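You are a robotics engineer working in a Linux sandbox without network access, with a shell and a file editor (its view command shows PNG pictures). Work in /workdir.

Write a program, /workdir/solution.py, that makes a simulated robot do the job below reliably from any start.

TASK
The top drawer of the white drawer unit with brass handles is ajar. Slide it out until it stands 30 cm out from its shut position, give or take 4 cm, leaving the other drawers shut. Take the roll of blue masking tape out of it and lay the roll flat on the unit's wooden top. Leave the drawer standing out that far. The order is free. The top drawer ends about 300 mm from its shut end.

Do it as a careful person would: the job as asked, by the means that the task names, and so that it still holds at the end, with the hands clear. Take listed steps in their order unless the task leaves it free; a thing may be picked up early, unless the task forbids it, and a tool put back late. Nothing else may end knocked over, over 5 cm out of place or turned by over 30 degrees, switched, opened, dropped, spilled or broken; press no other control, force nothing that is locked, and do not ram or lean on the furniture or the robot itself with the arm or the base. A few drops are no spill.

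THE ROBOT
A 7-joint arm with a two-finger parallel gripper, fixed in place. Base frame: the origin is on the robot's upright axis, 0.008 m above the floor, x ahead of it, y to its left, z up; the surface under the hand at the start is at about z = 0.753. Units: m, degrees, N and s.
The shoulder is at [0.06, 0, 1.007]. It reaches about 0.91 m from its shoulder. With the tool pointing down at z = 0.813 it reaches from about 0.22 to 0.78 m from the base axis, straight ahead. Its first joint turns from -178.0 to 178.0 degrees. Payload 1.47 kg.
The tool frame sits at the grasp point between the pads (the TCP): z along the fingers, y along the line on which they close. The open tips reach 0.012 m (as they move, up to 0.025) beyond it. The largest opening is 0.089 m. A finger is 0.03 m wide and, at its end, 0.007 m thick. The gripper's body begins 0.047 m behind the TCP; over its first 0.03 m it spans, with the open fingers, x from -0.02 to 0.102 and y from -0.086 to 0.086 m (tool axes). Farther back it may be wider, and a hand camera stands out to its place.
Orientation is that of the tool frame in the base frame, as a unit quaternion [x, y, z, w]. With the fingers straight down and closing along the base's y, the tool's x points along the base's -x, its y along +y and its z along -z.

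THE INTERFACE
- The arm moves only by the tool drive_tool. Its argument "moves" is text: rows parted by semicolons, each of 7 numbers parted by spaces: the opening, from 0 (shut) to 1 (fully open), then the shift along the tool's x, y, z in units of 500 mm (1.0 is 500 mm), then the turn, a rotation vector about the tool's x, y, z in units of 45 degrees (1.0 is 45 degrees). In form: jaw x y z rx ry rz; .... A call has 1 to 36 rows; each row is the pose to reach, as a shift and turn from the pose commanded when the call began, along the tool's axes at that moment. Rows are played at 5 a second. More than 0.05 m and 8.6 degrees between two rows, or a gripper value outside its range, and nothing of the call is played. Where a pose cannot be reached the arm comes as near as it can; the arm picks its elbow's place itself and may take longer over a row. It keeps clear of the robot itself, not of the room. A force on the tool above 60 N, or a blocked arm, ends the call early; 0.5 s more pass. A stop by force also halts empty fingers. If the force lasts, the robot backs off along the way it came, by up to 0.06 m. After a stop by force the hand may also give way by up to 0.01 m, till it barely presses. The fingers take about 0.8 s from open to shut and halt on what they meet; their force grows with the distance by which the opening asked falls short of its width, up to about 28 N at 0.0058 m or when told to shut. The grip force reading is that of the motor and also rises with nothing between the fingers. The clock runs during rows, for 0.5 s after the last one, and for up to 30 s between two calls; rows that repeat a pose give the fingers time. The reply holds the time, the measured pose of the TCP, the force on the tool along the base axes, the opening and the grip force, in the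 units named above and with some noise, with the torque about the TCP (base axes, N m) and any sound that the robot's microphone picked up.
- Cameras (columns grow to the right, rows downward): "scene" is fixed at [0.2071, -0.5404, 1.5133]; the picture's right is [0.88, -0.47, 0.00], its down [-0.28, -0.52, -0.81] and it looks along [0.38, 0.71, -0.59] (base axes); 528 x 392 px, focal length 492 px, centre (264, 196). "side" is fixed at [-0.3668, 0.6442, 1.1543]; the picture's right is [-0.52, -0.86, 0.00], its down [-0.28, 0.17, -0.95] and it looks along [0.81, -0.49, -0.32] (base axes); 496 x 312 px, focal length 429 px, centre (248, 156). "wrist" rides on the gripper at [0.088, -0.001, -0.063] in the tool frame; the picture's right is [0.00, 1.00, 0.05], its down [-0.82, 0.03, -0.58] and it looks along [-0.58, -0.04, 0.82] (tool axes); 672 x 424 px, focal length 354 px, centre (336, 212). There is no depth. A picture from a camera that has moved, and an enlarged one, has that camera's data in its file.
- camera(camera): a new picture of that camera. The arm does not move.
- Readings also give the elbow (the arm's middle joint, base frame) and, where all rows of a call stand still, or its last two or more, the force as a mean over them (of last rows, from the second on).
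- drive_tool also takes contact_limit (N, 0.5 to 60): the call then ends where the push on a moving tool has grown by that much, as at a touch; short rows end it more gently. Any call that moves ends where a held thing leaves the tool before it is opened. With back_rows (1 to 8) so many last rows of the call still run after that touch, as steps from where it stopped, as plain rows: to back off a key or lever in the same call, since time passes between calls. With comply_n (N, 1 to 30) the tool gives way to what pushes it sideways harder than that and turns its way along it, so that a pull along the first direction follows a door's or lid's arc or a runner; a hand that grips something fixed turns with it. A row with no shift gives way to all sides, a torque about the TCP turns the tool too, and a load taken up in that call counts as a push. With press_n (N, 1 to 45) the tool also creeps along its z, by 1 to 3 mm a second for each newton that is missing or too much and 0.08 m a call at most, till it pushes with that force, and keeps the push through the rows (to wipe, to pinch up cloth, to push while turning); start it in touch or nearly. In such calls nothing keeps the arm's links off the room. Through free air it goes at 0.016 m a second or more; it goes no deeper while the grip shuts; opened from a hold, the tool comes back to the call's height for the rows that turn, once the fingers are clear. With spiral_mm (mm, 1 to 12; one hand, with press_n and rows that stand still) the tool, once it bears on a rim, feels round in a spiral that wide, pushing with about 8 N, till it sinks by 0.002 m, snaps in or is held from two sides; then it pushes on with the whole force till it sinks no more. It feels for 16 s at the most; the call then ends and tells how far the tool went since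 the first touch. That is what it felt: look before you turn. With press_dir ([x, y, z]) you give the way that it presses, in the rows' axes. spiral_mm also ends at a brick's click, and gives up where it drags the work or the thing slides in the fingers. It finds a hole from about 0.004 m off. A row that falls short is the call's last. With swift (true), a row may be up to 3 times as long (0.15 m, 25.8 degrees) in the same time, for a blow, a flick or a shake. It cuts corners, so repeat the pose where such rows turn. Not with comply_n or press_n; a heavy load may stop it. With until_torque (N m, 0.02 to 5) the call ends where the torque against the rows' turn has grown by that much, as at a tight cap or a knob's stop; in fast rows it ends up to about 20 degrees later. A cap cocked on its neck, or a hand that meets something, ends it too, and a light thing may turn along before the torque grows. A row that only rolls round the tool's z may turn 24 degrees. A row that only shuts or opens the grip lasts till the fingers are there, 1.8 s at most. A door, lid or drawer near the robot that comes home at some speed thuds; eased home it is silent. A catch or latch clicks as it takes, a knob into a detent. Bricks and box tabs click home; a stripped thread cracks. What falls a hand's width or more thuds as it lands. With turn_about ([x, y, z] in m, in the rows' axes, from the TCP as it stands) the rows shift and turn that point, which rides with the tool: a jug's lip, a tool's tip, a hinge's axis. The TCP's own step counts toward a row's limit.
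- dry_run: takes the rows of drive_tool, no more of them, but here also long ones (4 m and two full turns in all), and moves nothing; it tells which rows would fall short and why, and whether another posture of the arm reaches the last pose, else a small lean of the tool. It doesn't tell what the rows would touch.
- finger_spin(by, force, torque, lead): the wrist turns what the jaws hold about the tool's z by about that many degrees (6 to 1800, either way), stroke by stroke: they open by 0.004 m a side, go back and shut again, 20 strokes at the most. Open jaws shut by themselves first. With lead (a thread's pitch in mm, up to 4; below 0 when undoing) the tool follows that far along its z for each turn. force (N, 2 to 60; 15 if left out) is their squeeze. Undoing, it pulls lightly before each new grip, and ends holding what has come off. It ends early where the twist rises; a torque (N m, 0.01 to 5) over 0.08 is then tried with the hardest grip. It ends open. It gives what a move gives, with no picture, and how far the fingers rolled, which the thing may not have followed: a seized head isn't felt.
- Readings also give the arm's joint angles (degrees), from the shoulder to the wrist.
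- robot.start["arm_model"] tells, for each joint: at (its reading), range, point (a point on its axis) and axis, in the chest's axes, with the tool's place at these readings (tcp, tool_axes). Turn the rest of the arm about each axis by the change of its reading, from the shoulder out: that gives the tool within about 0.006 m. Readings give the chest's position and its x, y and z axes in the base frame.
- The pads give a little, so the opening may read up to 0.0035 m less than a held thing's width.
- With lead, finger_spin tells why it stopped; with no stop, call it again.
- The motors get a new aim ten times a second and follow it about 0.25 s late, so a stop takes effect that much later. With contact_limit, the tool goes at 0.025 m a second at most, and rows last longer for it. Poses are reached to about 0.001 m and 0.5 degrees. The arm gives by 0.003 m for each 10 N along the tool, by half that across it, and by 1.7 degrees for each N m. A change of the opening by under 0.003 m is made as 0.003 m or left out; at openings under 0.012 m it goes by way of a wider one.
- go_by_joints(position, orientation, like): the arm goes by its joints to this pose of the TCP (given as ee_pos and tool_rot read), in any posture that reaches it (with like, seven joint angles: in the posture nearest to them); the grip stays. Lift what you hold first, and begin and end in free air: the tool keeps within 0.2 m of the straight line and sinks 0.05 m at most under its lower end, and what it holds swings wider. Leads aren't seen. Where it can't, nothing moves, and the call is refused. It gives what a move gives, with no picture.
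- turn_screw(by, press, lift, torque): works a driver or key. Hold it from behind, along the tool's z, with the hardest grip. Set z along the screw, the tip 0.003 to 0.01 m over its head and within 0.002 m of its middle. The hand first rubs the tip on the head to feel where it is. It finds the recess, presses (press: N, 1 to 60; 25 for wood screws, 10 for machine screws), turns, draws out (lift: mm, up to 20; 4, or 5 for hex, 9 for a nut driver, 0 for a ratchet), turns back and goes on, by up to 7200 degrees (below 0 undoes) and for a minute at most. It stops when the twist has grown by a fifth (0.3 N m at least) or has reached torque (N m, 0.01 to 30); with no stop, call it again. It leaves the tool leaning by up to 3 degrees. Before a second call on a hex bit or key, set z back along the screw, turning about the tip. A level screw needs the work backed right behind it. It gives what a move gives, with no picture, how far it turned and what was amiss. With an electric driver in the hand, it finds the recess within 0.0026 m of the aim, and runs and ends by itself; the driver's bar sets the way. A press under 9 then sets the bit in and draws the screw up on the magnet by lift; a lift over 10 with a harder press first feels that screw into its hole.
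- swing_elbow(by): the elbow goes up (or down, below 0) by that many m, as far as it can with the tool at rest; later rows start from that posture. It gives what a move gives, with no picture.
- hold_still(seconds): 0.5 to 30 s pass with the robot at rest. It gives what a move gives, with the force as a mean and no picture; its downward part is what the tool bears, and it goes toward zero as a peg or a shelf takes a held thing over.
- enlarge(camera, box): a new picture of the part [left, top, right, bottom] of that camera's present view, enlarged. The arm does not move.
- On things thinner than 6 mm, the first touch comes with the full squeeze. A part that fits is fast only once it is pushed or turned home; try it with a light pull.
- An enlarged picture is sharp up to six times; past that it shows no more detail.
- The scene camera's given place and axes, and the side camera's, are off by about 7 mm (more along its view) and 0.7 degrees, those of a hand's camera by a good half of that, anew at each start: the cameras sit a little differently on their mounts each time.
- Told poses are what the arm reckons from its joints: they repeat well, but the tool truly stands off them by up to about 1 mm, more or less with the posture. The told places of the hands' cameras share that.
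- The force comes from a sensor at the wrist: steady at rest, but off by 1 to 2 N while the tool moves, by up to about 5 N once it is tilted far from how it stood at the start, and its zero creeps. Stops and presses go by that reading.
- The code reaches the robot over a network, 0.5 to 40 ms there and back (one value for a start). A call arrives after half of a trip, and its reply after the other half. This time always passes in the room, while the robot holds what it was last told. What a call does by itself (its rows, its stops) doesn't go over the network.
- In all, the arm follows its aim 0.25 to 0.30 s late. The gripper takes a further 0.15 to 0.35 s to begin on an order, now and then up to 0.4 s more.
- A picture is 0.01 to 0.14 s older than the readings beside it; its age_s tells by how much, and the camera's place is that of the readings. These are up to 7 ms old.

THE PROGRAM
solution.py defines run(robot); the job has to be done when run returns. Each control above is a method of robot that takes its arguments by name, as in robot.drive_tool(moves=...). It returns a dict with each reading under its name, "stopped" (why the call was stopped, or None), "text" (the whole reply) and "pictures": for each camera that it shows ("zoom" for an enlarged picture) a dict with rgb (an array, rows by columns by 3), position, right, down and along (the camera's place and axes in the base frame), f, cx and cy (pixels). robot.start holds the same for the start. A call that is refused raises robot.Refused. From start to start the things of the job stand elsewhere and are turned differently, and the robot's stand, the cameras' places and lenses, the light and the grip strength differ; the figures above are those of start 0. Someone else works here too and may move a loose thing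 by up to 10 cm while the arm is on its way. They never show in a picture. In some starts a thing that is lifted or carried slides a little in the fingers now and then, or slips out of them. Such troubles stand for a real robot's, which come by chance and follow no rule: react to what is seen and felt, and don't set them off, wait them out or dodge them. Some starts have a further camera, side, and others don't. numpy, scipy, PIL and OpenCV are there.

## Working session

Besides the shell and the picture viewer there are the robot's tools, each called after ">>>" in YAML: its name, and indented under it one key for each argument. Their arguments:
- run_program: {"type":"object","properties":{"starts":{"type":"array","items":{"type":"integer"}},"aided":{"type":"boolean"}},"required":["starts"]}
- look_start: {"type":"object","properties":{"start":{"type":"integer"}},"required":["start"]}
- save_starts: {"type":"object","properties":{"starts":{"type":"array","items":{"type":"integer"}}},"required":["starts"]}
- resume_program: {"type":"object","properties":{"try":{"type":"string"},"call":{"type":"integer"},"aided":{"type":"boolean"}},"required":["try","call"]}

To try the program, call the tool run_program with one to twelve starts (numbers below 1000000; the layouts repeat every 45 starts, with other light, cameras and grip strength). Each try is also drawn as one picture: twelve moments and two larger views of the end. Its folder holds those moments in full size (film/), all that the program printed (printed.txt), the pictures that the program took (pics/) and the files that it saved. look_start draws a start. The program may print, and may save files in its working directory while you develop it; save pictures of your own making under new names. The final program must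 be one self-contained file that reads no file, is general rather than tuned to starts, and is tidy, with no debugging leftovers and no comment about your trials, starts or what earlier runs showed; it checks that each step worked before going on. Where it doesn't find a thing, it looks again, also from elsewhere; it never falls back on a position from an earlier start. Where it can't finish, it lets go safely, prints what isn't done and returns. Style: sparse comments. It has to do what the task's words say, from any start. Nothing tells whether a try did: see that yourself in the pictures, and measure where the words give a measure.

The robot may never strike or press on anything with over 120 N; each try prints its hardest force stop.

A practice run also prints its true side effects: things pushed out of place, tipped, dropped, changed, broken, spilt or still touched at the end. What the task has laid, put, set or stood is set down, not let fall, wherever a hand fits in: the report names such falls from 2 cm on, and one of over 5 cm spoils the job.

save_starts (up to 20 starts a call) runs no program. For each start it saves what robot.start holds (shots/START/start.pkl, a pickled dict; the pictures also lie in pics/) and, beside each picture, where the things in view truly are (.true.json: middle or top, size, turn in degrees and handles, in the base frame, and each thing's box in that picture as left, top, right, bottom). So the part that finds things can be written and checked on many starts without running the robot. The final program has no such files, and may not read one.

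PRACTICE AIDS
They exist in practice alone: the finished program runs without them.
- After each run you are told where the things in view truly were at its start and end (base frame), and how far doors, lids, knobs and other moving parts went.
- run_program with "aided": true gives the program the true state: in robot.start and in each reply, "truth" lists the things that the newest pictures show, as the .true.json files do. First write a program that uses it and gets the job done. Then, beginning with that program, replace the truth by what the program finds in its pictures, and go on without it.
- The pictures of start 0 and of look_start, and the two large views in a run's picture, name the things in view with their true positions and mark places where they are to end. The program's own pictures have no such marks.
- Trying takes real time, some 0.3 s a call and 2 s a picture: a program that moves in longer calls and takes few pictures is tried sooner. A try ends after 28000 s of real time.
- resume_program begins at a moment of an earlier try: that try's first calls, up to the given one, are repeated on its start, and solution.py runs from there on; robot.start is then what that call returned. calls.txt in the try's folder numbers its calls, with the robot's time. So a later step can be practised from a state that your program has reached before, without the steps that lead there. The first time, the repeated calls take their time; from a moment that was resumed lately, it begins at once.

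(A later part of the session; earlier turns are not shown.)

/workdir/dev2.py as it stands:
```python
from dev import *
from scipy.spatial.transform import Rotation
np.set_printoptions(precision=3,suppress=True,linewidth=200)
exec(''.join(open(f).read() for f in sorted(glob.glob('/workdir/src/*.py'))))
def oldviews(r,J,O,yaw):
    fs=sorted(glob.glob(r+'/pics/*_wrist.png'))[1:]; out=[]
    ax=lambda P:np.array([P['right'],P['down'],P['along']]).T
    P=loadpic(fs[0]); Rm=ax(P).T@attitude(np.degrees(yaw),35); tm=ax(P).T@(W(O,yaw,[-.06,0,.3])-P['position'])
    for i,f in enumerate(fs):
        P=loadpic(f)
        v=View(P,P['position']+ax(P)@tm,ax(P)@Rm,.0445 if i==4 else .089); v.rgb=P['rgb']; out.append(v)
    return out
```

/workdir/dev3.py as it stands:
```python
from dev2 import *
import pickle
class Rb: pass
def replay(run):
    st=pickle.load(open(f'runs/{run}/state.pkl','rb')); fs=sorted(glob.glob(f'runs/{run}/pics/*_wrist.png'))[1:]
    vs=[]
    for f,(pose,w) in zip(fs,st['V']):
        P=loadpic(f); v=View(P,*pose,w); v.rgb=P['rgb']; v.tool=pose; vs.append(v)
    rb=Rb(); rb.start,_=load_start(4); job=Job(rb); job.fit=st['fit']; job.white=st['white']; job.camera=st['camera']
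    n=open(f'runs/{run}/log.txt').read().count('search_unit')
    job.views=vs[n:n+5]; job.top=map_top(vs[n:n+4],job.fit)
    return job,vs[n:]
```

```bash
cd /workdir && cat src/d_plan.py src/e_arm.py
```

```text
def shell(low, high, spacing):
    axes = [np.linspace(a, b, int(np.ceil(abs(b - a) / spacing)) + 1) for a, b in zip(low, high)]
    points = np.stack(np.meshgrid(*axes), axis=-1).reshape(-1, 3)
    return points[(np.isclose(points, low) | np.isclose(points, high)).any(axis=1)]


def hand_points(opening, camera):
    """The outside of the hand and wrist in the tool's frame."""
    half = opening / 2
    parts = [shell((-0.021, -0.052, -0.055), (0.021, 0.052, -0.047), 0.018),
             shell((-0.029, -0.052, -0.09), (0.029, 0.052, -0.055), 0.018),
             shell((-0.054, -0.022, -0.115), (-0.03, 0.022, -0.075), 0.025),
             shell((-0.04, -0.045, -0.29), (0.04, 0.045, -0.12), 0.03),
             shell((-0.022, -0.016, -0.03), (0.022, 0.016, 0.002), 0.022) @ camera[1].T + camera[0]]
    for side in (-1, 1):
        for out, z0, z1 in ((0.008, 0.015, TIP), (0.013, -0.019, 0.015), (0.03, -0.033, -0.019), (0.05, -0.06, -0.035)):
            parts.append(shell((-FINGER_HALF, side * half, z0), (FINGER_HALF, side * (half + out), z1), 0.017))
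    return np.vstack(parts)


def pinch_pose(roll, heading, lean, side):
    """One finger in the roll's hole and one outside it, their lowest corner just above the surface."""
    axes, angle = attitude(heading, lean), np.radians(lean)
    depth = ROLL_HEIGHT * roll[3] - TIP_GAP
    ahead = (depth * np.tan(angle) - 2 * FINGER_HALF * np.cos(angle)) / 2
    corner = roll[:3] + turn_z(np.radians(heading)) @ (ahead, side * 0.76 * roll[3], TIP_GAP)
    return corner - axes @ CORNER, axes


def reach_pose(corner, heading, flattest):
    """Shut fingers with their lowest corner at a point, as flat as passing under the top needs."""
    depth = corner[0] + 0.052 * abs(np.sin(np.radians(heading)))
    axes = attitude(heading, min(np.interp(depth, (0.01, 0.025, 0.04, 0.05, 0.06), (50, 60, 72, 77, 79)), flattest))
    return corner - axes @ CORNER, axes


def ruler_pose(place, facing, hold):
    """Fingertips on the floor at the ruler's edges, some way from its near end."""
    x, y, heading = place
    return (x, y, FLOOR + TIP) + turn_z(np.radians(heading)) @ (hold, 0, 0), attitude(heading + facing)


def raking(roll, ruler, length):
    """Places of the ruler in which its edge pins the roll to a side wall and rolls it forward in two strokes."""
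    x, y, _, radius = roll
    side = np.sign(y - ruler[1] - (x - ruler[0]) * np.tan(np.radians(ruler[2])))
    slant, wall, stroke = 12 * side, side * (BOX_HALF - radius), 0.036
    pressed, clear = -0.011, 0.02

    def beside(middle, beyond, gap):
        offset = beyond - length, -side * (radius + RULER_WIDTH / 2 + gap), 0
        return (*middle, slant) + turn_z(np.radians(slant)) @ offset

    start = beside((x, y), stroke / 2, clear)
    inward = np.clip(start[1], -0.11, 0.11) - start[1]
    places = [ruler, start + (0, inward, -np.degrees(inward / length))]
    for done in (0.0, stroke):
        before, after = (x - done, wall), (x - done - stroke, wall)
        places += [beside(before, done + stroke, pressed), beside(after, done, pressed),
                   beside(after, done, clear), beside(after, done + 2 * stroke, clear)]
    return places[:-1] + [ruler]


def shifted(pose, shift):
    return pose[0] + shift, pose[1]


class Planner:
    """Chooses how to take the roll and where to lay it, in the unit's frame."""

    def __init__(self, camera, shoulder, opening, top, floor=None):
        self.shoulder, self.opening, self.top, self.floor = shoulder, opening, top, floor
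        self.open_hand, self.shut_hand = hand_points(PINCH_OPENING, camera), hand_points(0.0, camera)
        surroundings = [((-1, TOP_HALF + 0.06, -1), (1, 1, 1)),
                        ((0.1, -1, -1), (1, -TOP_HALF - 0.05, 0.13)),
                        ((-1, -1, -1), (1, -TOP_HALF, -0.01)),
                        ((-1, -1, -1), (-opening, 1, -0.01))]
        self.boxes = np.vstack([furniture(opening), surroundings])

    def room(self, points):
        return np.minimum(box_distance(points, self.boxes), self.top.distance(points)).min(axis=-1)

    def floor_room(self, points):
        return self.floor.distance(points).min() if self.floor else 1.0

    @staticmethod
    def swept(hand, poses):
        return np.vstack([position + hand @ axes.T for position, axes in poses])

    def bearing(self, points):
        return np.degrees(np.arctan2(points[..., 1] - self.shoulder[1], points[..., 0] - self.shoulder[0]))

    def stretch(self, positions, axes):
        """Distance from the shoulder to the wrist."""
        wrist = positions - 0.247 * axes[:, 2] - self.shoulder
        along = wrist @ axes[:, 2]
        return np.hypot(along, np.sqrt((wrist * wrist).sum(axis=-1) - along ** 2) - 0.076)

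    def panel_pose(self, opening):
        poses = [(np.array([PANEL_SHUT - opening, y, PANEL_TOP + TIP - 0.018]), attitude(90))
                 for y in (0.06, 0.09, 0.03, 0.12, 0.0, -0.03)]
        return max(poses, key=lambda pose: min(self.top.distance(self.swept(self.open_hand, [pose])).min(), 0.015))

    def way_out(self, roll, pose):
        """Poses that take the pinched roll up, away from the drawer's walls and out from under the top."""
        lift = 0.028 * UP
        if roll[2] > RAIL_BOTTOM:
            return [shifted(pose, lift)]
        low = np.array([RAIL_FRONT + BOX_WALL - self.opening, -BOX_HALF]) + roll[3]
        high = np.array([0.0, BOX_HALF]) - roll[3]
        clear = np.r_[roll[:2].clip(low + 0.018, high - 0.018) - roll[:2], 0]
        if clear[0] >= 0:
            return [shifted(pose, lift), shifted(pose, lift + clear)]
        back = pose[1][:, 2] * lift[2] / pose[1][2, 2]
        back[1] = np.clip(back[1], min(low[1] + 0.006 - roll[1], 0), max(high[1] - 0.006 - roll[1], 0))
        return [shifted(pose, back), shifted(pose, (min(back[0], clear[0]), clear[1], lift[2]))]

    def grasps(self, roll):
        found = []
        for lean, cost in ((0, 0.002), (20, 0.0), (35, 0.001), (45, 0.01)):
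            for heading in range(-50, 181, 10):
                for side in (-1, 1):
                    pose = pinch_pose(roll, heading, lean, side)
                    way = [pose] + self.way_out(roll, pose)
                    points = self.swept(self.open_hand, way + [shifted(way[-1], 0.04 * UP)])
                    room = self.room(points[points[:, 2] > roll[2] + 0.012])
                    if room > 0.004 and self.stretch(*pose) < MAX_STRETCH:
                        loose = self.floor_room(points)
                        score = (min(room, 0.015) + min(loose, 0.008) + 4 * min(loose, 0) - cost
                                 - 2e-5 * abs(heading - self.bearing(pose[0])))
                        found.append((score, heading, lean, side))
        return sorted(found, reverse=True)

    def spots(self, radius, avoid):
        points = grid(np.arange(0.04, 0.4, 0.006), np.arange(-0.198, 0.2, 0.006), 0.0).reshape(-1, 3)
        gap = self.top.distance(points) - radius
        margin = np.minimum(points[:, 0], TOP_HALF - np.abs(points[:, 1])) - radius
        score = (gap.clip(None, 0.025) + 2 * gap.clip(None, 0.01) + 0.5 * margin.clip(None, 0.025)
                 + 2 * margin.clip(None, 0.005) - 0.03 * points[:, 0])
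        keep = (gap > 0.002) & (margin > -0.012)
        for place in avoid:
            score -= 0.05 * (np.linalg.norm(points[:, :2] - place[:2], axis=1) < 0.05)
        return points[keep], score[keep]

    def placements(self, spots, radius, lean, side):
        found = []
        for heading in range(-75, 136, 15):
            offset, axes = pinch_pose(np.array([0, 0, 0, radius]), heading, lean, side)
            stretch = self.stretch(spots[0] + offset, axes)
            score = spots[1] - 0.3 * (stretch - 0.6).clip(0) - 6e-5 * np.abs(heading - self.bearing(spots[0]))
            chosen = [k for k in np.argsort(-score) if stretch[k] < MAX_STRETCH][:60]
            if chosen:
                hand = offset + self.open_hand @ axes.T
                room = self.room(spots[0][chosen, None] + hand[(hand[:, 2] > 0.015) & (hand[:, 2] < 0.15)])
                score = score[chosen] + room.clip(None, 0.015) + 2 * room.clip(None, 0.006)
                if room[score.argmax()] > 0:
                    found.append((score.max(), heading, np.r_[spots[0][chosen[score.argmax()]], radius]))
        return sorted(found, key=lambda entry: -entry[0])

    def route(self, start, end, outline):
        """A way for the roll's middle that passes beside the things on the top rather than over them."""
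        routes = []
        for via in [(start + end) / 2, *itertools.product((end[0] / 2, end[0]), (0.06, 0.03, 0.0, -0.03))]:
            corners = np.array([start, via, end])
            marks = np.r_[0, np.linalg.norm(np.diff(corners, axis=0), axis=1).cumsum()]
            steps = np.linspace(0, marks[-1], max(13, int(marks[-1] / 0.019) + 2))
            route = np.column_stack([np.interp(steps, marks, axis) for axis in corners.T] + [0 * steps])
            gaps = self.top.distance(route[:, None] + outline + 0.031 * UP).min(axis=1)
            routes.append((marks[-1] * (0.014 - gaps.clip(-0.02, 0.012).mean()), route))
        return min(routes, key=lambda entry: entry[0])[1]

    def carry(self, roll, grasp, spot, end_heading):
        """Poses from the pinch to just above the spot, as low as the things on the top allow."""
        heading, lean, side = grasp
        pose = pinch_pose(roll, *grasp)
        way = self.way_out(roll, pose)
        outline = np.array([turn_z(angle) @ (share * roll[3], 0, 0)
                            for angle in np.arange(0, 6.3, 0.3) for share in (0.5, 1)])
        route = self.route(roll[:2] + (way[-1][0] - pose[0])[:2], spot[:2], outline)
        levels = max(0.035, roll[2] + 0.028) + np.arange(0, 0.09, 0.01)
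        over, heights = [], []
        for middle, angle in zip(route, np.linspace(heading, end_heading, len(route))):
            over.append(pinch_pose(np.r_[middle, roll[3]], angle, lean, side))
            points = np.vstack([middle + outline, self.swept(self.open_hand, over[-1:])]) - DROOP * UP
            clear = self.top.distance(points + levels[:, None, None] * UP).min(axis=1).clip(None, CARRY_GAP)
            heights.append(levels[clear.argmax()])
        return way + [shifted(pose, height * UP) for pose, height in zip(over, ndimage.maximum_filter1d(heights, 5))]

    def transfers(self, roll, avoid):
        """Candidates (grasp, spot, heading there), the best first."""
        spots, placements, ranked = self.spots(roll[3], avoid), {}, []
        for score, heading, lean, side in self.grasps(roll):
            if (lean, side) not in placements:
                placements[lean, side] = self.placements(spots, roll[3], lean, side)[:4]
            ranked += [(score + more, (heading, lean, side), spot, end) for more, end, spot in placements[lean, side]]
        return [entry[1:] for entry in sorted(ranked, key=lambda entry: -entry[0])]

    def reach_room(self, corners, stance):
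        """The room that the reaching hand has from the drawer and the things on the top, and from those in it."""
        hand = self.swept(self.shut_hand, [reach_pose(corner, *stance) for corner in corners])
        return min(box_distance(hand, self.boxes[2:]).min(), self.top.distance(hand).min()), self.floor_room(hand)

    def drag(self, roll):
        """Heading and flattest lean, and the way of a fingertip that draws the roll out by its near wall; or None."""
        best, edge = (-np.inf, None), roll[0] - roll[3]
        asides = (0, 0.02, -0.02, 0.04, -0.04, 0.06) + ((0.09, 0.12) if roll[1] < -0.07 else ())
        for stance in itertools.product((-25, -20, -15, -10, -5, -2, 5), UNDER_TOP if edge > 0 else [max(UNDER_TOP)]):
            reach = UNDER_TOP[stance[1]] - 0.052 * abs(np.sin(np.radians(stance[0])))
            start = np.array([np.clip(reach, edge + 0.005, edge + 0.013), roll[1], roll[2] + ROLL_HEIGHT * roll[3]])
            entry, below = self.reach_room(np.linspace(start - (0.06, 0, 0), start, 16) + 0.003 * UP, stance)
            if edge > reach + 0.012 or entry < 0.001 or (edge > 0.04 and below < 0.001):
                continue
            for length, aside in itertools.product((0.02, 0.04, 0.06, 0.08, 0.1), asides):
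                if abs(roll[1] + aside) + roll[3] > BOX_HALF + 0.005:
                    continue
                way = np.linspace(0, 1, 25)[:, None] * (-length, aside, 0)
                room, loose = self.reach_room(start + way[::3], stance)
                gap = self.floor_room(roll[:3] + way[6:]) - roll[3]
                score = (3 * min(reach - edge, 0.013) + min(room, entry, 0.008) + min(loose, 0.004)
                         + 0.3 * min(gap, 0.01) + min(gap, 0) - 0.1 * abs(max(roll[0], 0) + 0.04 - length)
                         - 0.05 * abs(aside) - 0.08 * max(0, -0.04 - roll[1] - aside) - 1e-4 * abs(stance[0] + 12))
                if room > 0.001 and score > best[0]:
                    best = (score, (stance, start + way))
        return best[1]

    def ruler_ways(self, places):
        """Ways of the hand that slide the ruler through the places, the roomiest first."""
        found = []
        for facing, hold in itertools.product((0, 180), np.arange(0.015, 0.08, 0.005)):
            way = [ruler_pose(place, facing, hold) for place in places]
            poses = way + [shifted(way[0], z * UP) for z in (0.03, 0.06, 0.09)]
            rooms = np.array([self.room(self.swept(self.open_hand, [pose])) for pose in poses])
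            if rooms.min() > 0.001:
                found.append((np.log(rooms.clip(None, 0.02)).sum(), way))
        return [way for _, way in sorted(found, key=lambda entry: -entry[0])]


def subdivide(poses, step, turn):
    out = []
    for (p0, r0), (p1, r1) in zip(poses, poses[1:]):
        vector = Rotation.from_matrix(r0.T @ r1).as_rotvec()
        count = int(max(np.linalg.norm(p1 - p0) / step, np.degrees(np.linalg.norm(vector)) / turn)) + 1
        for t in np.arange(1, count + 1) / count:
            out.append((p0 + t * (p1 - p0), r0 @ Rotation.from_rotvec(t * vector).as_matrix()))
    return out


class Arm:
    """Moves and kinematics in the base frame. A pose is (TCP position, tool axes)."""

    def __init__(self, robot):
        self.robot, self.reply = robot, robot.start
        self.opening = JAW_MAX
        model, chest = robot.start["arm_model"], np.array(robot.start["chest position"])
        self.rest, self.limits = np.array(model["at"]), np.array(model["range"])
        self.pivots, self.spindles = chest + model["point"], np.array(model["axis"])
        self.rest_pose = chest + model["tcp"], np.array(model["tool_axes"]).T
        self.shoulder = self.pivots[0]

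    @property
    def pose(self):
        return np.array(self.reply["ee_pos"]), Rotation.from_quat(self.reply["tool_rot"]).as_matrix()

    @property
    def joints(self):
        return np.array(self.reply["joint angles"])

    @property
    def width(self):
        return self.reply["grip_width"]

    @property
    def holding(self):
        return self.opening == 0.0 and self.width > 0.012

    def follow(self, poses, step=0.04, turn=7.0, **options):
        """Drive through the poses; False if the move was stopped on the way."""
        poses = subdivide([self.pose] + list(poses), step, turn)
        for first in range(0, len(poses), 36):
            position, axes = self.pose
            rows = [[self.opening / JAW_MAX, *(axes.T @ (p - position) / 0.5),
                     *(Rotation.from_matrix(axes.T @ r).as_rotvec(degrees=True) / 45)]
                    for p, r in poses[first:first + 36]]
            moves = "; ".join(" ".join(f"{value:.5f}" for value in row) for row in rows)
            self.reply = self.robot.drive_tool(moves=moves, **options)
            if self.reply["stopped"]:
                return False
        return True

    def grip(self, opening):
        self.opening = min(opening, JAW_MAX)
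        self.follow([self.pose] * 2)

    def look(self):
        self.reply = self.robot.hold_still(seconds=0.5)
        picture = self.robot.camera(camera="wrist")["pictures"]["wrist"]
        return View(picture, *self.pose, self.width)

    def raise_elbow(self):
        """Bring the elbow back up if it has swung out to one side."""
        pivots = self.chain(self.joints)[2] - self.shoulder
        sideways = np.cross(UP, pivots[4])
        if abs(pivots[3] @ sideways) > 0.12 * np.linalg.norm(sideways):
            try:
                self.reply = self.robot.swing_elbow(by=0.2)
            except self.robot.Refused:
                pass

    def unwind_to(self, pose):
        """Reach a pose in free air with the elbow up and the wrist unwound."""
        bearing = np.degrees(np.arctan2(*(pose[0] - self.shoulder)[1::-1]))
        for _ in range(2):
            try:
                self.reply = self.robot.go_by_joints(
                    position=pose[0].tolist(), orientation=Rotation.from_matrix(pose[1]).as_quat().tolist(),
                    like=[float(bearing), -30, 0, 110, 0, 60, 0])
                return not self.reply["stopped"]
            except self.robot.Refused:
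                position, axes = self.pose
                if not self.follow([(position, axes @ turn_z(-np.radians(self.joints[6])))]):
                    return False
                self.raise_elbow()
        return self.follow([pose])

    def chain(self, joints):
        turns = Rotation.from_rotvec(self.spindles * np.radians(joints - self.rest)[:, None]).as_matrix()
        rotation, shift, pivots, spindles = np.eye(3), np.zeros(3), [], []
        for pivot, spindle, turn in zip(self.pivots, self.spindles, turns):
            pivots.append(rotation @ pivot + shift)
            spindles.append(rotation @ spindle)
            rotation = rotation @ turn
            shift = pivots[-1] - rotation @ pivot
        return rotation @ self.rest_pose[0] + shift, rotation @ self.rest_pose[1], np.array(pivots), np.array(spindles)

    def rehearse(self, poses, joints):
        """The joints after following the poses, or None if the arm would be strained."""
        for goal, goal_axes in subdivide([self.chain(joints)[:2]] + list(poses), 0.03, 6.0):
            for _ in range(3):
                position, axes, pivots, spindles = self.chain(joints)
                error = np.r_[4 * (goal - position), Rotation.from_matrix(goal_axes @ axes.T).as_rotvec()]
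                jacobian = np.hstack([4 * np.cross(spindles, position - pivots), spindles]).T
                damped = jacobian @ jacobian.T + 1e-3 * np.eye(6)
                joints = joints + np.degrees(jacobian.T @ np.linalg.solve(damped, error))
            slack = np.minimum(joints - self.limits[:, 0], self.limits[:, 1] - joints)
            if np.linalg.norm(error) > 0.005 or slack.min() < 12 or joints[5] < 8 or pivots[3, 2] < self.shoulder[2]:
                return None
        return joints
```

```bash
cd /workdir && cat src/f_job.py
```

```text
class Job:
    def __init__(self, robot):
        self.arm = Arm(robot)
        position, axes = self.arm.pose
        view = View(robot.start["pictures"]["wrist"], position, axes, self.arm.width)
        self.camera = axes.T @ (view.position - position), axes.T @ view.axes
        self.fit = self.white = self.top = self.floor = self.opening = self.radius = None
        self.views, self.bad_spots = [], []
        self.widest = 0.42

    def to_base(self, pose):
        turn = turn_z(self.fit[3])
        return self.fit[:3] + turn @ pose[0], turn @ pose[1]

    def to_unit(self, point):
        return turn_z(self.fit[3]).T @ (point - self.fit[:3])

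    @property
    def pose(self):
        position, axes = self.arm.pose
        return self.to_unit(position), turn_z(self.fit[3]).T @ axes

    @property
    def corner(self):
        position, axes = self.pose
        return position + axes @ CORNER

    def planner(self):
        return Planner(self.camera, self.to_unit(self.arm.shoulder), self.opening, self.top, self.floor)

    def move(self, *poses, **options):
        return self.arm.follow([self.to_base(pose) for pose in poses], **options)

    def feel(self, *poses, limit=4.0, step=0.005):
        """Move slowly; True if the way was free."""
        return self.move(*poses, step=step, turn=3.0, contact_limit=limit)

    def travel(self, pose):
        """Go to a pose in free air, passing above the things on the top."""
        here = self.pose
        way = [shifted(end, max(0.0, 0.12 - end[0][2]) * UP) for end in (here, pose)] + [pose]
        if not self.move(*way):
            raise Failure("the arm met something on its way")
        self.arm.raise_elbow()

    def unwind(self):
        """Return to a posture with all joints far from their stops."""
        pose = np.array([-0.06, -0.06, 0.25]), attitude(50, 10)
        self.travel(pose)
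        if not self.arm.unwind_to(self.to_base(pose)):
            raise Failure("the arm met something on its way")
        self.arm.raise_elbow()

    def swing_in(self):
        """Turn the wrist out to the side, from where the hand can lean toward the unit."""
        self.travel((np.array([-0.07, 0.0, 0.12]), attitude(-25, 50)))

    def look_from(self, position, heading, lean):
        self.travel((np.array(position, float), attitude(heading, lean)))
        return self.arm.look()

    def find_unit(self):
        arm, views, score = self.arm, [], 0.0
        first = 25 if arm.pose[0][1] > 0 else -25
        for bearing in (first, 0, -first, -2 * first, 2 * first):
            pose = arm.shoulder + turn_z(np.radians(bearing)) @ (0.37, 0, 0.15), attitude(bearing, 42)
            if not (arm.follow([pose]) if views else arm.unwind_to(pose)):
                raise Failure("the arm met something while looking for the drawer unit")
            views.append(arm.look())
            score, fit = search_unit(views, arm.shoulder)
            if score > 3.4:
                break
        if score < 2.6:
            raise Failure("the drawer unit wasn't found")
        self.fit = fit
        for place in (((-0.06, 0, 0.3), 0, 35), *TOP_VIEWS, ((0, 0, 0.2), 90, 10)):
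            self.views.append(self.look_from(*place))
            self.fit, agreement = refine_unit(self.views, self.fit)
        if agreement < 0.5:
            raise Failure("the drawer unit's edges weren't made out")
        panel = grid([PANEL_SHUT - self.fit[10]], np.arange(-0.2, 0.2, 0.01), PANEL_TOP)
        self.white = np.nanmedian(self.views[0].read(panel, self.fit)[0], axis=0)
        self.opening = self.fit[10]
        self.top = map_top(self.views, self.fit)

    def feel_height(self):
        """Touch the panel's upper face, since the pictures leave the height a few millimetres in doubt."""
        pose = self.planner().panel_pose(self.opening)
        self.arm.opening = 0.0
        self.travel(shifted(pose, 0.045 * UP))
        self.views.append(self.arm.look())
        if self.feel(pose, limit=3.0, step=0.002):
            raise Failure("the drawer's front wasn't where it was seen")
        height = self.arm.pose[0][2] - TIP - PANEL_TOP
        self.move(shifted(self.pose, 0.015 * UP))
        self.fit, _ = refine_unit(self.views, self.fit, height)
        self.opening = self.fit[10]
        self.top = map_top(self.views[:-1], self.fit)

    def take_panel(self):
        for _ in range(3):
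            pose = self.planner().panel_pose(self.opening)
            gap = self.opening - PANEL_SHUT - PANEL_THICK / 2
            self.arm.opening = float(np.clip(gap + 0.008, 0.028, 0.07))
            above = shifted(pose, 0.035 * UP)
            if np.linalg.norm(above[0] - self.pose[0]) > 0.03:
                self.travel(above)
            self.arm.grip(self.arm.opening)
            if self.feel(above, pose, limit=5.0):
                opened = self.arm.opening
                self.arm.grip(0.0)
                if abs(self.arm.width - PANEL_THICK) < 0.005:
                    return
                self.arm.grip(opened)
            self.look_at_drawer()
        raise Failure("the drawer's front couldn't be gripped")

    def slide_drawer(self, target):
        """Slide the drawer by its front; the robot's own stand may stop it short."""
        self.take_panel()
        position, axes = self.pose

        def at(opening):
            return np.array([PANEL_SHUT - opening, *position[1:]]), axes

        if target < self.opening or self.opening < 0.24:
            self.move(at(target if target < self.opening else 0.25), step=0.012)
        if target > self.opening:
            free = self.feel(at(target), limit=8.0)
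            if not free and PANEL_SHUT - self.pose[0][0] < min(GOAL - 0.03, self.widest - 0.005):
                free = self.feel(at(target), limit=30.0)
            if not free or np.dot(self.arm.reply["force"], turn_z(self.fit[3])[:, 0]) > 6:
                self.move(shifted(self.pose, (0.002, 0, 0)))
                self.widest = PANEL_SHUT - self.pose[0][0]
        self.opening = PANEL_SHUT - self.pose[0][0]
        self.arm.grip(0.04)
        self.move(shifted(self.pose, 0.05 * UP))

    def look_at_drawer(self):
        view = self.look_from((-self.opening / 2, 0.02, 0.22), 90, 22)
        seen = measure_opening(view, self.fit, self.opening)
        if seen is not None and abs(seen - self.opening) > 0.005:
            self.opening = seen
        return view, seen

    def spot_roll(self, views, level, near=None):
        return find_roll(views, self.fit, self.white, self.opening, level, self.radius, near)

    def locate_roll(self):
        """Look into the drawer, under the top and on the top."""
        views = [self.look_at_drawer()[0]]
        roll, _ = self.spot_roll(views, FLOOR)
        if roll is None or roll[0] > -0.03:
            views.append(self.look_from((-0.16, 0, 0.06), 170, -25))
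            self.travel((np.array([-0.15, 0, 0.12]), attitude(80)))
        else:
            views.append(self.look_from((roll[0], np.clip(roll[1], -0.05, 0.05), 0.12), 110, 5))
        roll, quality = self.spot_roll(views, FLOOR)
        if roll is None:
            views = [self.look_from(*place) for place in (((0, 0, 0.3), 0, 35), *TOP_VIEWS)]
            roll, _ = self.spot_roll(views, 0.0)
            return None if roll is None else self.inspect_top(roll)
        if self.radius is None and quality > 0.7 and roll[0] < 0.05:
            self.radius = roll[3]
        roll[2] = max(FLOOR, roll[2] - LEVEL_DOUBT)
        self.floor = map_floor(views, self.fit, self.opening, roll)
        return roll

    def inspect_top(self, place):
        """The roll near a place on the top, seen from two sides."""
        x, y = min(place[0], 0.29), np.clip(place[1], -0.1, 0.06)
        views = [self.look_from((x - 0.05, y + aside, 0.2), 10, 40) for aside in (-0.08, 0.08)]
        return self.spot_roll(views, 0.0, place)[0]

    def lies_well(self, roll):
        inside = min(roll[0], TOP_HALF - abs(roll[1])) - roll[3]
        gap = self.top.distance(roll[:3] * (1, 1, 0)) - roll[3]
        return roll[2] < LEVEL_DOUBT and inside > -0.018 and gap > -0.006

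    def choose_transfer(self, roll):
        planner, reached = self.planner(), {}
        for grasp, spot, heading in planner.transfers(roll, self.bad_spots)[:240]:
            pose = pinch_pose(roll, *grasp)
            way_in = planner.way_out(roll, pose)[::-1] + [pose]
            if grasp not in reached:
                way = [shifted(way_in[0], max(0.0, 0.12 - way_in[0][0][2]) * UP)] + way_in
                reached[grasp] = self.arm.rehearse(map(self.to_base, way), self.arm.joints)
            if reached[grasp] is not None:
                way = planner.carry(roll, grasp, spot, heading) + [pinch_pose(spot, heading, *grasp[1:])]
                if self.arm.rehearse(map(self.to_base, way), reached[grasp]) is not None:
                    return way_in, way, spot
        return None

    def spot_ruler(self):
        for aside in (0.02, -0.03):
            view = self.look_from((-self.opening / 2, aside, 0.22), 90, 22)
            ruler, length = find_ruler(view, self.fit, self.white, self.opening)
            if ruler is not None:
                return ruler, length
        raise Failure("the ruler, which is needed to reach the roll, wasn't found")

    def choose_slide(self, places):
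        for way in self.planner().ruler_ways(places):
            if self.arm.rehearse(map(self.to_base, [shifted(way[0], 0.2 * UP), *way]), self.arm.joints) is not None:
                return way
        return None

    def slide_ruler(self, places):
        """Pinch the ruler by its edges and slide it through the places without lifting it."""
        way = self.choose_slide(places)
        if way is None:
            self.unwind()
            way = self.choose_slide(places)
        if way is None:
            raise Failure("there is no room to work with the ruler, which is needed to reach the roll")
        self.arm.opening = PINCH_OPENING
        self.travel(shifted(way[0], 0.03 * UP))
        self.feel(shifted(way[0], -0.008 * UP), limit=3.0, step=0.002)
        rise = self.pose[0][2] + 0.0012 - way[0][0][2]
        if abs(rise) < 0.004:
            way = [shifted(pose, rise * UP) for pose in way]
            self.move(way[0])
            self.arm.grip(0.0)
            if abs(self.arm.width - RULER_WIDTH) < 0.005 and not self.feel(*way, limit=10.0) and self.arm.holding:
                self.feel(way[-1], limit=15.0)
            self.arm.grip(PINCH_OPENING)
        self.feel(shifted(self.pose, 0.03 * UP), limit=15.0)

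    def rake(self, roll):
        """Coax a roll that the fingers can't reach forward with the ruler, and put the ruler back."""
        home, length = self.spot_ruler()
        places = raking(roll, home, length)
        for _ in range(4):
            self.slide_ruler(places)
            ruler, _ = self.spot_ruler()
            if (np.abs(ruler - home) < (0.02, 0.015, 6)).all():
                return
            places = [ruler, home]
        print("The ruler doesn't lie where it lay before.")

    def draw_out(self, stance, way):
        """Rest the shut fingertips on a roll that lies too deep to pinch, and draw it forward."""
        def hover(corner):
            return [np.array([x, corner[1], corner[2] + np.interp(x, (0.0, 0.05), (0.008, 0.003))])
                    for x in np.linspace(min(corner[0] - 0.01, -0.04), corner[0], 25)]

        inward = hover(way[0])
        self.arm.opening = 0.0
        self.travel(reach_pose(inward[0] + 0.025 * UP, *stance))
        if not self.feel(*(reach_pose(corner, *stance) for corner in inward), limit=3.0):
            self.move(shifted(self.pose, (-0.001, 0, 0)))
        unloaded = self.arm.reply["force"][2]
        resting = not self.feel(shifted(self.pose, (way[0, 2] - 0.006 - self.corner[2]) * UP), limit=3.0, step=0.002)
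        start = self.corner
        if resting and start[0] > way[0, 0] - 0.02:
            outward = [reach_pose(corner, *stance) for corner in way + start - way[0]]
            self.move(*outward[:1] * 6, *outward, step=0.01,
                      press_n=float(max(8.0 + unloaded, 1.0)), press_dir=(-self.pose[1][2]).tolist())
        end = np.r_[self.corner[:2], way[0, 2]]
        self.feel(*(reach_pose(corner, *stance) for corner in hover(end)[::-1]), limit=8.0)
        self.swing_in()

    def pick(self, roll, way_in):
        self.arm.opening = PINCH_OPENING
        self.travel(shifted(way_in[0], 0.04 * UP))
        again, _ = find_roll([self.arm.look()], self.fit, self.white, self.opening, roll[2], roll[3])
        if again is None or np.linalg.norm(again[:2] - roll[:2]) > 0.013:
            return False
        self.feel(*way_in)
        if self.pose[0][2] < way_in[-1][0][2] + 0.012:
            self.arm.grip(0.0)
            if 0.25 < self.arm.width / roll[3] < 0.48:
                return True
            self.arm.grip(PINCH_OPENING)
        self.feel(shifted(self.pose, (way_in[0][0][2] - self.pose[0][2]) * UP), limit=8.0)
        self.feel(way_in[0], limit=15.0)
        return False

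    def lay(self, way):
        """Carry the roll over and set it down; False if it was lost on the way."""
        if not (self.move(*way[:-1], step=0.02, turn=5.0) and self.arm.holding):
            if self.arm.holding:
                self.set_down()
            return False
        self.feel(shifted(way[-1], -0.008 * UP), limit=3.0, step=0.004)
        if self.arm.holding and self.pose[0][2] > way[-1][0][2] + 0.004:
            self.feel(way[-1], limit=10.0, step=0.003)
        arrived = self.arm.holding
        self.let_go()
        return arrived

    def set_down(self):
        self.feel(shifted(self.pose, (FLOOR - self.corner[2]) * UP))
        self.let_go()

    def let_go(self):
        self.arm.grip(max(self.arm.width + 0.016, 0.04))
        self.feel(shifted(self.pose, -0.045 * self.pose[1][:, 2]), limit=15.0)

    def transfer(self, roll, way_in, way, spot):
        if not self.pick(roll, way_in):
            print("The roll wasn't gripped where it had been seen; looking again.")
            return False
        if not self.lay(way):
            print("The roll didn't arrive in the fingers; looking again.")
            return False
        laid = self.inspect_top(spot)
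        if laid is None or not self.lies_well(laid):
            print("The roll doesn't lie flat and free; looking again.")
            self.bad_spots.append(spot)
            return False
        return True

    def move_roll(self):
        last_drag, futile = np.full(2, np.inf), 0
        for _ in range(20):
            roll = self.locate_roll()
            in_drawer = roll is None or roll[2] < RAIL_BOTTOM
            depth = 0.15 if roll is None else roll[0]
            if in_drawer and depth > -0.025 and self.opening < self.widest - 0.008:
                self.slide_drawer(min(self.opening + depth + 0.075, self.widest + 0.003))
                continue
            if roll is None:
                raise Failure("the roll of tape wasn't found")
            if np.abs(self.arm.joints[:3]).max() > 90:
                self.unwind()
            plan = self.choose_transfer(roll)
            far_back = in_drawer and depth > -0.07
            if plan is None:
                change_posture = self.swing_in if far_back else self.unwind
                change_posture()
                plan = self.choose_transfer(roll)
            if plan is not None:
                if self.transfer(roll, *plan):
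                    return
            elif far_back:
                futile += np.linalg.norm(roll[:2] - last_drag) < 0.004
                if futile > 3:
                    raise Failure("the roll couldn't be drawn out from under the top")
                last_drag = roll[:2]
                drag = self.planner().drag(roll + (0.005 * futile, 0, 0, 0))
                if drag is None or (futile == 3 and depth > 0.09):
                    self.rake(roll)
                else:
                    self.draw_out(*drag)
            elif in_drawer or not self.lies_well(roll):
                raise Failure("there is no safe way to take the roll and lay it down")
            else:
                return
        raise Failure("the roll didn't come to lie flat on the top")

    def set_drawer(self):
        """Bring the drawer to the goal; one that stops well short of it is drawn up to its stop by feel."""
        for attempt in range(4):
            target, cramped = min(GOAL, self.widest - 0.004), self.widest < GOAL - 0.02
            _, seen = self.look_at_drawer()
            if abs(self.opening - target) < 0.01 and (attempt or not (seen is None or cramped)):
                break
            self.slide_drawer(GOAL if cramped else target)
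        if round(abs(self.opening - GOAL), 2) > TOLERANCE:
            raise Failure(f"the drawer stands {100 * self.opening:.0f} cm out")

    def open_drawer(self):
        self.find_unit()
        self.feel_height()
        self.slide_drawer(GOAL)

    def withdraw(self):
        if self.arm.holding:
            self.set_down()
        if self.fit is not None:
            if self.corner[2] < 0 and self.corner[0] > -0.03:
                self.feel(shifted(self.pose, (-0.03 - self.corner[0], 0, 0)), limit=15.0)
            self.feel(shifted(self.pose, max(0.0, 0.2 - self.pose[0][2]) * UP), limit=15.0)

    def attempt(self, step):
        try:
            step()
            return True
        except (Failure, self.arm.robot.Refused) as trouble:
            print(f"Stopped: {trouble}")
            if step != self.withdraw:
                self.attempt(self.withdraw)
            return False


def run(robot):
    job = Job(robot)
    opened = job.attempt(job.open_drawer)
    roll_laid = opened and job.attempt(job.move_roll)
    drawer_set = opened and job.attempt(job.set_drawer)
    if not roll_laid:
        print("Not done: the roll of tape doesn't lie flat on the unit's top.")
    if not drawer_set:
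        print("Not done: the top drawer doesn't stand 30 cm out.")
    if roll_laid and drawer_set:
        print(f"Done: the roll lies on the top and the drawer stands {100 * job.opening:.0f} cm out.")
```

```bash
cd /workdir && ls runs | tail -15 && sed -n 38,56p runs/043_start220/calls.txt | cut -c1-260 && cat trace.py && cat peg_hook.py && cat t46.py && cat t42.py
```

```text
041_start175
041_start228
041_start234
041_start257
042_start220
042_start263
042_start265
042_start270
042_start273
042_start279
042_start289
042_start290
042_start291
042_start347
043_start220
38 65.9 s drive_tool
39 68.0 s swing_elbow
40 72.8 s drive_tool
41 74.3 s swing_elbow
42 75.3 s hold_still
43 75.3 s camera
44 80.5 s drive_tool
45 84.6 s drive_tool
46 85.3 s drive_tool
47 86.9 s drive_tool
48 88.8 s drive_tool
49 90.8 s drive_tool
50 95.3 s drive_tool
51 96.3 s hold_still
52 96.3 s camera
53 97.5 s drive_tool
54 98.5 s hold_still
55 98.5 s camera
56 102.2 s drive_tool


# ---- dev tracing
import functools, pickle, time
np.set_printoptions(precision=3, suppress=True, linewidth=200)
_L = open('log.txt', 'w'); _J = []; _V = []
def _log(*a): print(*a, file=_L, flush=True)
def _wrap(cls, name, after):
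    f = getattr(cls, name)
    def g(s, *a, **k):
        t = time.process_time(); r = f(s, *a, **k); after(s, a, k, r, time.process_time() - t); return r
    setattr(cls, name, g)
def _follow(s, a, k, r, t):
    j = _J[0]; R = s.reply
    p = j.pose[0] if j.fit is not None else s.pose[0]
    miss = np.linalg.norm(s.pose[0] - a[0][-1][0])
    _log('   ', R['clock'], p, 'miss %.0f' % (miss * 1000), np.round(R['joint angles']).astype(int), 'F', R['force'], 'Tz', R['torque'][2], 'w', R['grip_width'], k.get('contact_limit', ''), (R['stopped'] or '')[8:60], 'SHORT' if 'reach' in R['text'] else '')
def _look(s, a, k, r, t):
    _V.append((s.pose, s.width)); _log('  pic', len(_V)); j = _J[0]
    pickle.dump(dict(V=_V, fit=j.fit, white=j.white, camera=j.camera), open('state.pkl', 'wb'))
_wrap(Job, '__init__', lambda s, a, k, r, t: _J.append(s))
_wrap(Arm, 'follow', _follow); _wrap(Arm, 'look', _look)
for _n in 'find_unit feel_height slide_drawer locate_roll inspect_top lies_well draw_out spot_ruler slide_ruler pick lay set_drawer'.split():
    _wrap(Job, _n, lambda s, a, k, r, t, n=_n: _log(n, r, 'opening %.3f' % s.opening, s.fit if n in ('find_unit', 'feel_height') else ''))
_wrap(Job, 'look_at_drawer', lambda s, a, k, r, t: _log(' seen opening', r[1]))
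def _ang(R): return int(round(np.degrees(np.arctan2(R[1, 0], R[0, 0])))), int(round(np.degrees(np.arcsin(R[2, 0]))))
_wrap(Job, 'choose_transfer', lambda s, a, k, r, t: _log('plan', r and (_ang(r[0][-1][1]), _ang(r[1][-1][1]), r[2], 'h %.3f' % (r[1][-2][0][2] - r[1][-1][0][2])), '%.1fs' % t))
_wrap(Planner, 'drag', lambda s, a, k, r, t: _log('dragplan', r and (r[0], r[1][0], r[1][-1])))
def _fn(name, fmt):
    f = globals()[name]
    def g(*a, **k):
        r = f(*a, **k); _log(' ' + name, fmt(r)); return r
    globals()[name] = g
_fn('search_unit', lambda r: (round(float(r[0]), 2), r[1][:4])); _fn('refine_unit', lambda r: (r[0][:4], round(float(r[1]), 2))); _fn('find_roll', lambda r: (r[0], round(float(r[1]), 2)))

_wrap(Arm, 'unwind_to', lambda s, a, k, r, t: _log('unwound', r, s.joints, s.reply['elbow']))

def _pegs(s, a, k, r, t):
    j = _J[0]
    if j.fit is not None and j.opening and j.opening > .2:
        _log('      pegs', [np.round(j.to_unit(np.array(x['centre'])), 3).tolist() for x in s.reply.get('truth', []) if x['name'] in ('clothes peg', 'masking tape')])
_wrap(Arm, 'follow', _pegs)
from dev3 import *
job,vs=replay('043_start220'); job.opening=.281
st=pickle.load(open('runs/043_start220/state.pkl','rb'))
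V=[]
for n,k in (('078',5),('082',6)):
    P=loadpic(f'runs/042_start220/pics/{n}_wrist.png'); v=View(P,*vs[k].tool,.045); v.rgb=P['rgb']; V.append(v)
roll,q=find_roll(V,job.fit,job.white,job.opening,FLOOR); roll[2]=FLOOR; print(roll,q)
job.floor=C=map_floor(V,job.fit,job.opening,roll); P=job.planner(); d=P.drag(roll); print(d[0],d[1][0],d[1][-1],P.reach_room(d[1],d[0]))
h=P.swept(P.shut_hand,[reach_pose(d[1][0],*d[0])]); print(h[h[:,2].argmin()])
g=grid(np.arange(.1,-.2,-.001),np.arange(.2,-.2,-.001),FLOOR); ims=[]
for v in V:
    im=cv2.remap(v.rgb,(v.project(g,job.fit)-.5).astype(np.float32),None,cv2.INTER_LINEAR)
    for z,cc in((0,(0,255,0)),(.01,(255,0,255))):
        m=(C.distance(g+[0,0,z])<0).astype(np.uint8); cv2.drawContours(im,cv2.findContours(m,cv2.RETR_LIST,cv2.CHAIN_APPROX_NONE)[0],-1,cc,1)
    ims.append(im)
sheet(ims,2,'pics/f46.png')
J=json.load(open('runs/008_start48/truth.json')); print([t for l in J['log'] for t in l['truth'] if t['name']=='clothes peg'][0])
from dev3 import *
import re,sys,time
from multiprocessing import Pool
def one(r):
    run=os.path.basename(r); L=open(r+'/log.txt').read().split('\n'); out=[]
    if not any(l.startswith('dragplan') for l in L): return out
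    job,vs=replay(run); n=sum('search_unit' in l for l in L)
    for l in L:
        if l.startswith('  pic'): k=int(l.split()[1])-n
        if l.startswith('locate_roll ['): roll=np.array(re.search(r'\[(.*)\]',l).group(1).split(),float); job.opening=float(l.split('opening')[1]); kk=k
        if l.startswith('dragplan'):
            job.floor=map_floor(vs[kk-2:kk],job.fit,job.opening,roll); P=job.planner(); t=time.time(); d=P.drag(roll); t=time.time()-t
            out.append('%s %s %s'%(run,roll[[0,1,3]],d and (d[0],(d[1][-1]-d[1][0])[:2],np.round(P.reach_room(d[1],d[0]),3),round(float(P.floor_room(roll[:3]+d[1]-d[1][0])-roll[3]),3),'%.1fs'%t)))
    return out
with Pool(4) as p:
    for o in p.map(one,sorted(glob.glob('runs/03[35679]_*'))):
        for l in o: print(l)
```

```bash
cd /workdir && cat dev3.py && cat s.sh && cut -c1-200 runs/043_start220/printed.txt | head -120
```

```text
from dev2 import *
import pickle
class Rb: pass
def replay(run):
    st=pickle.load(open(f'runs/{run}/state.pkl','rb')); fs=sorted(glob.glob(f'runs/{run}/pics/*_wrist.png'))[1:]
    vs=[]
    for f,(pose,w) in zip(fs,st['V']):
        P=loadpic(f); v=View(P,*pose,w); v.rgb=P['rgb']; v.tool=pose; vs.append(v)
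    rb=Rb(); rb.start,_=load_start(4); job=Job(rb); job.fit=st['fit']; job.white=st['white']; job.camera=st['camera']
    n=open(f'runs/{run}/log.txt').read().count('search_unit')
    job.views=vs[n:n+5]; job.top=map_top(vs[n:n+4],job.fit)
    return job,vs[n:]
for d in "$@"; do echo == $d; grep -E '^(plan|locate|inspect|pick False|lay False|dragplan|lies_well False)|SHORT|left the|blocked' $d/log.txt | cut -c1-140; done
Stopped: the roll couldn't be drawn out from under the top
Not done: the roll of tape doesn't lie flat on the unit's top.
```

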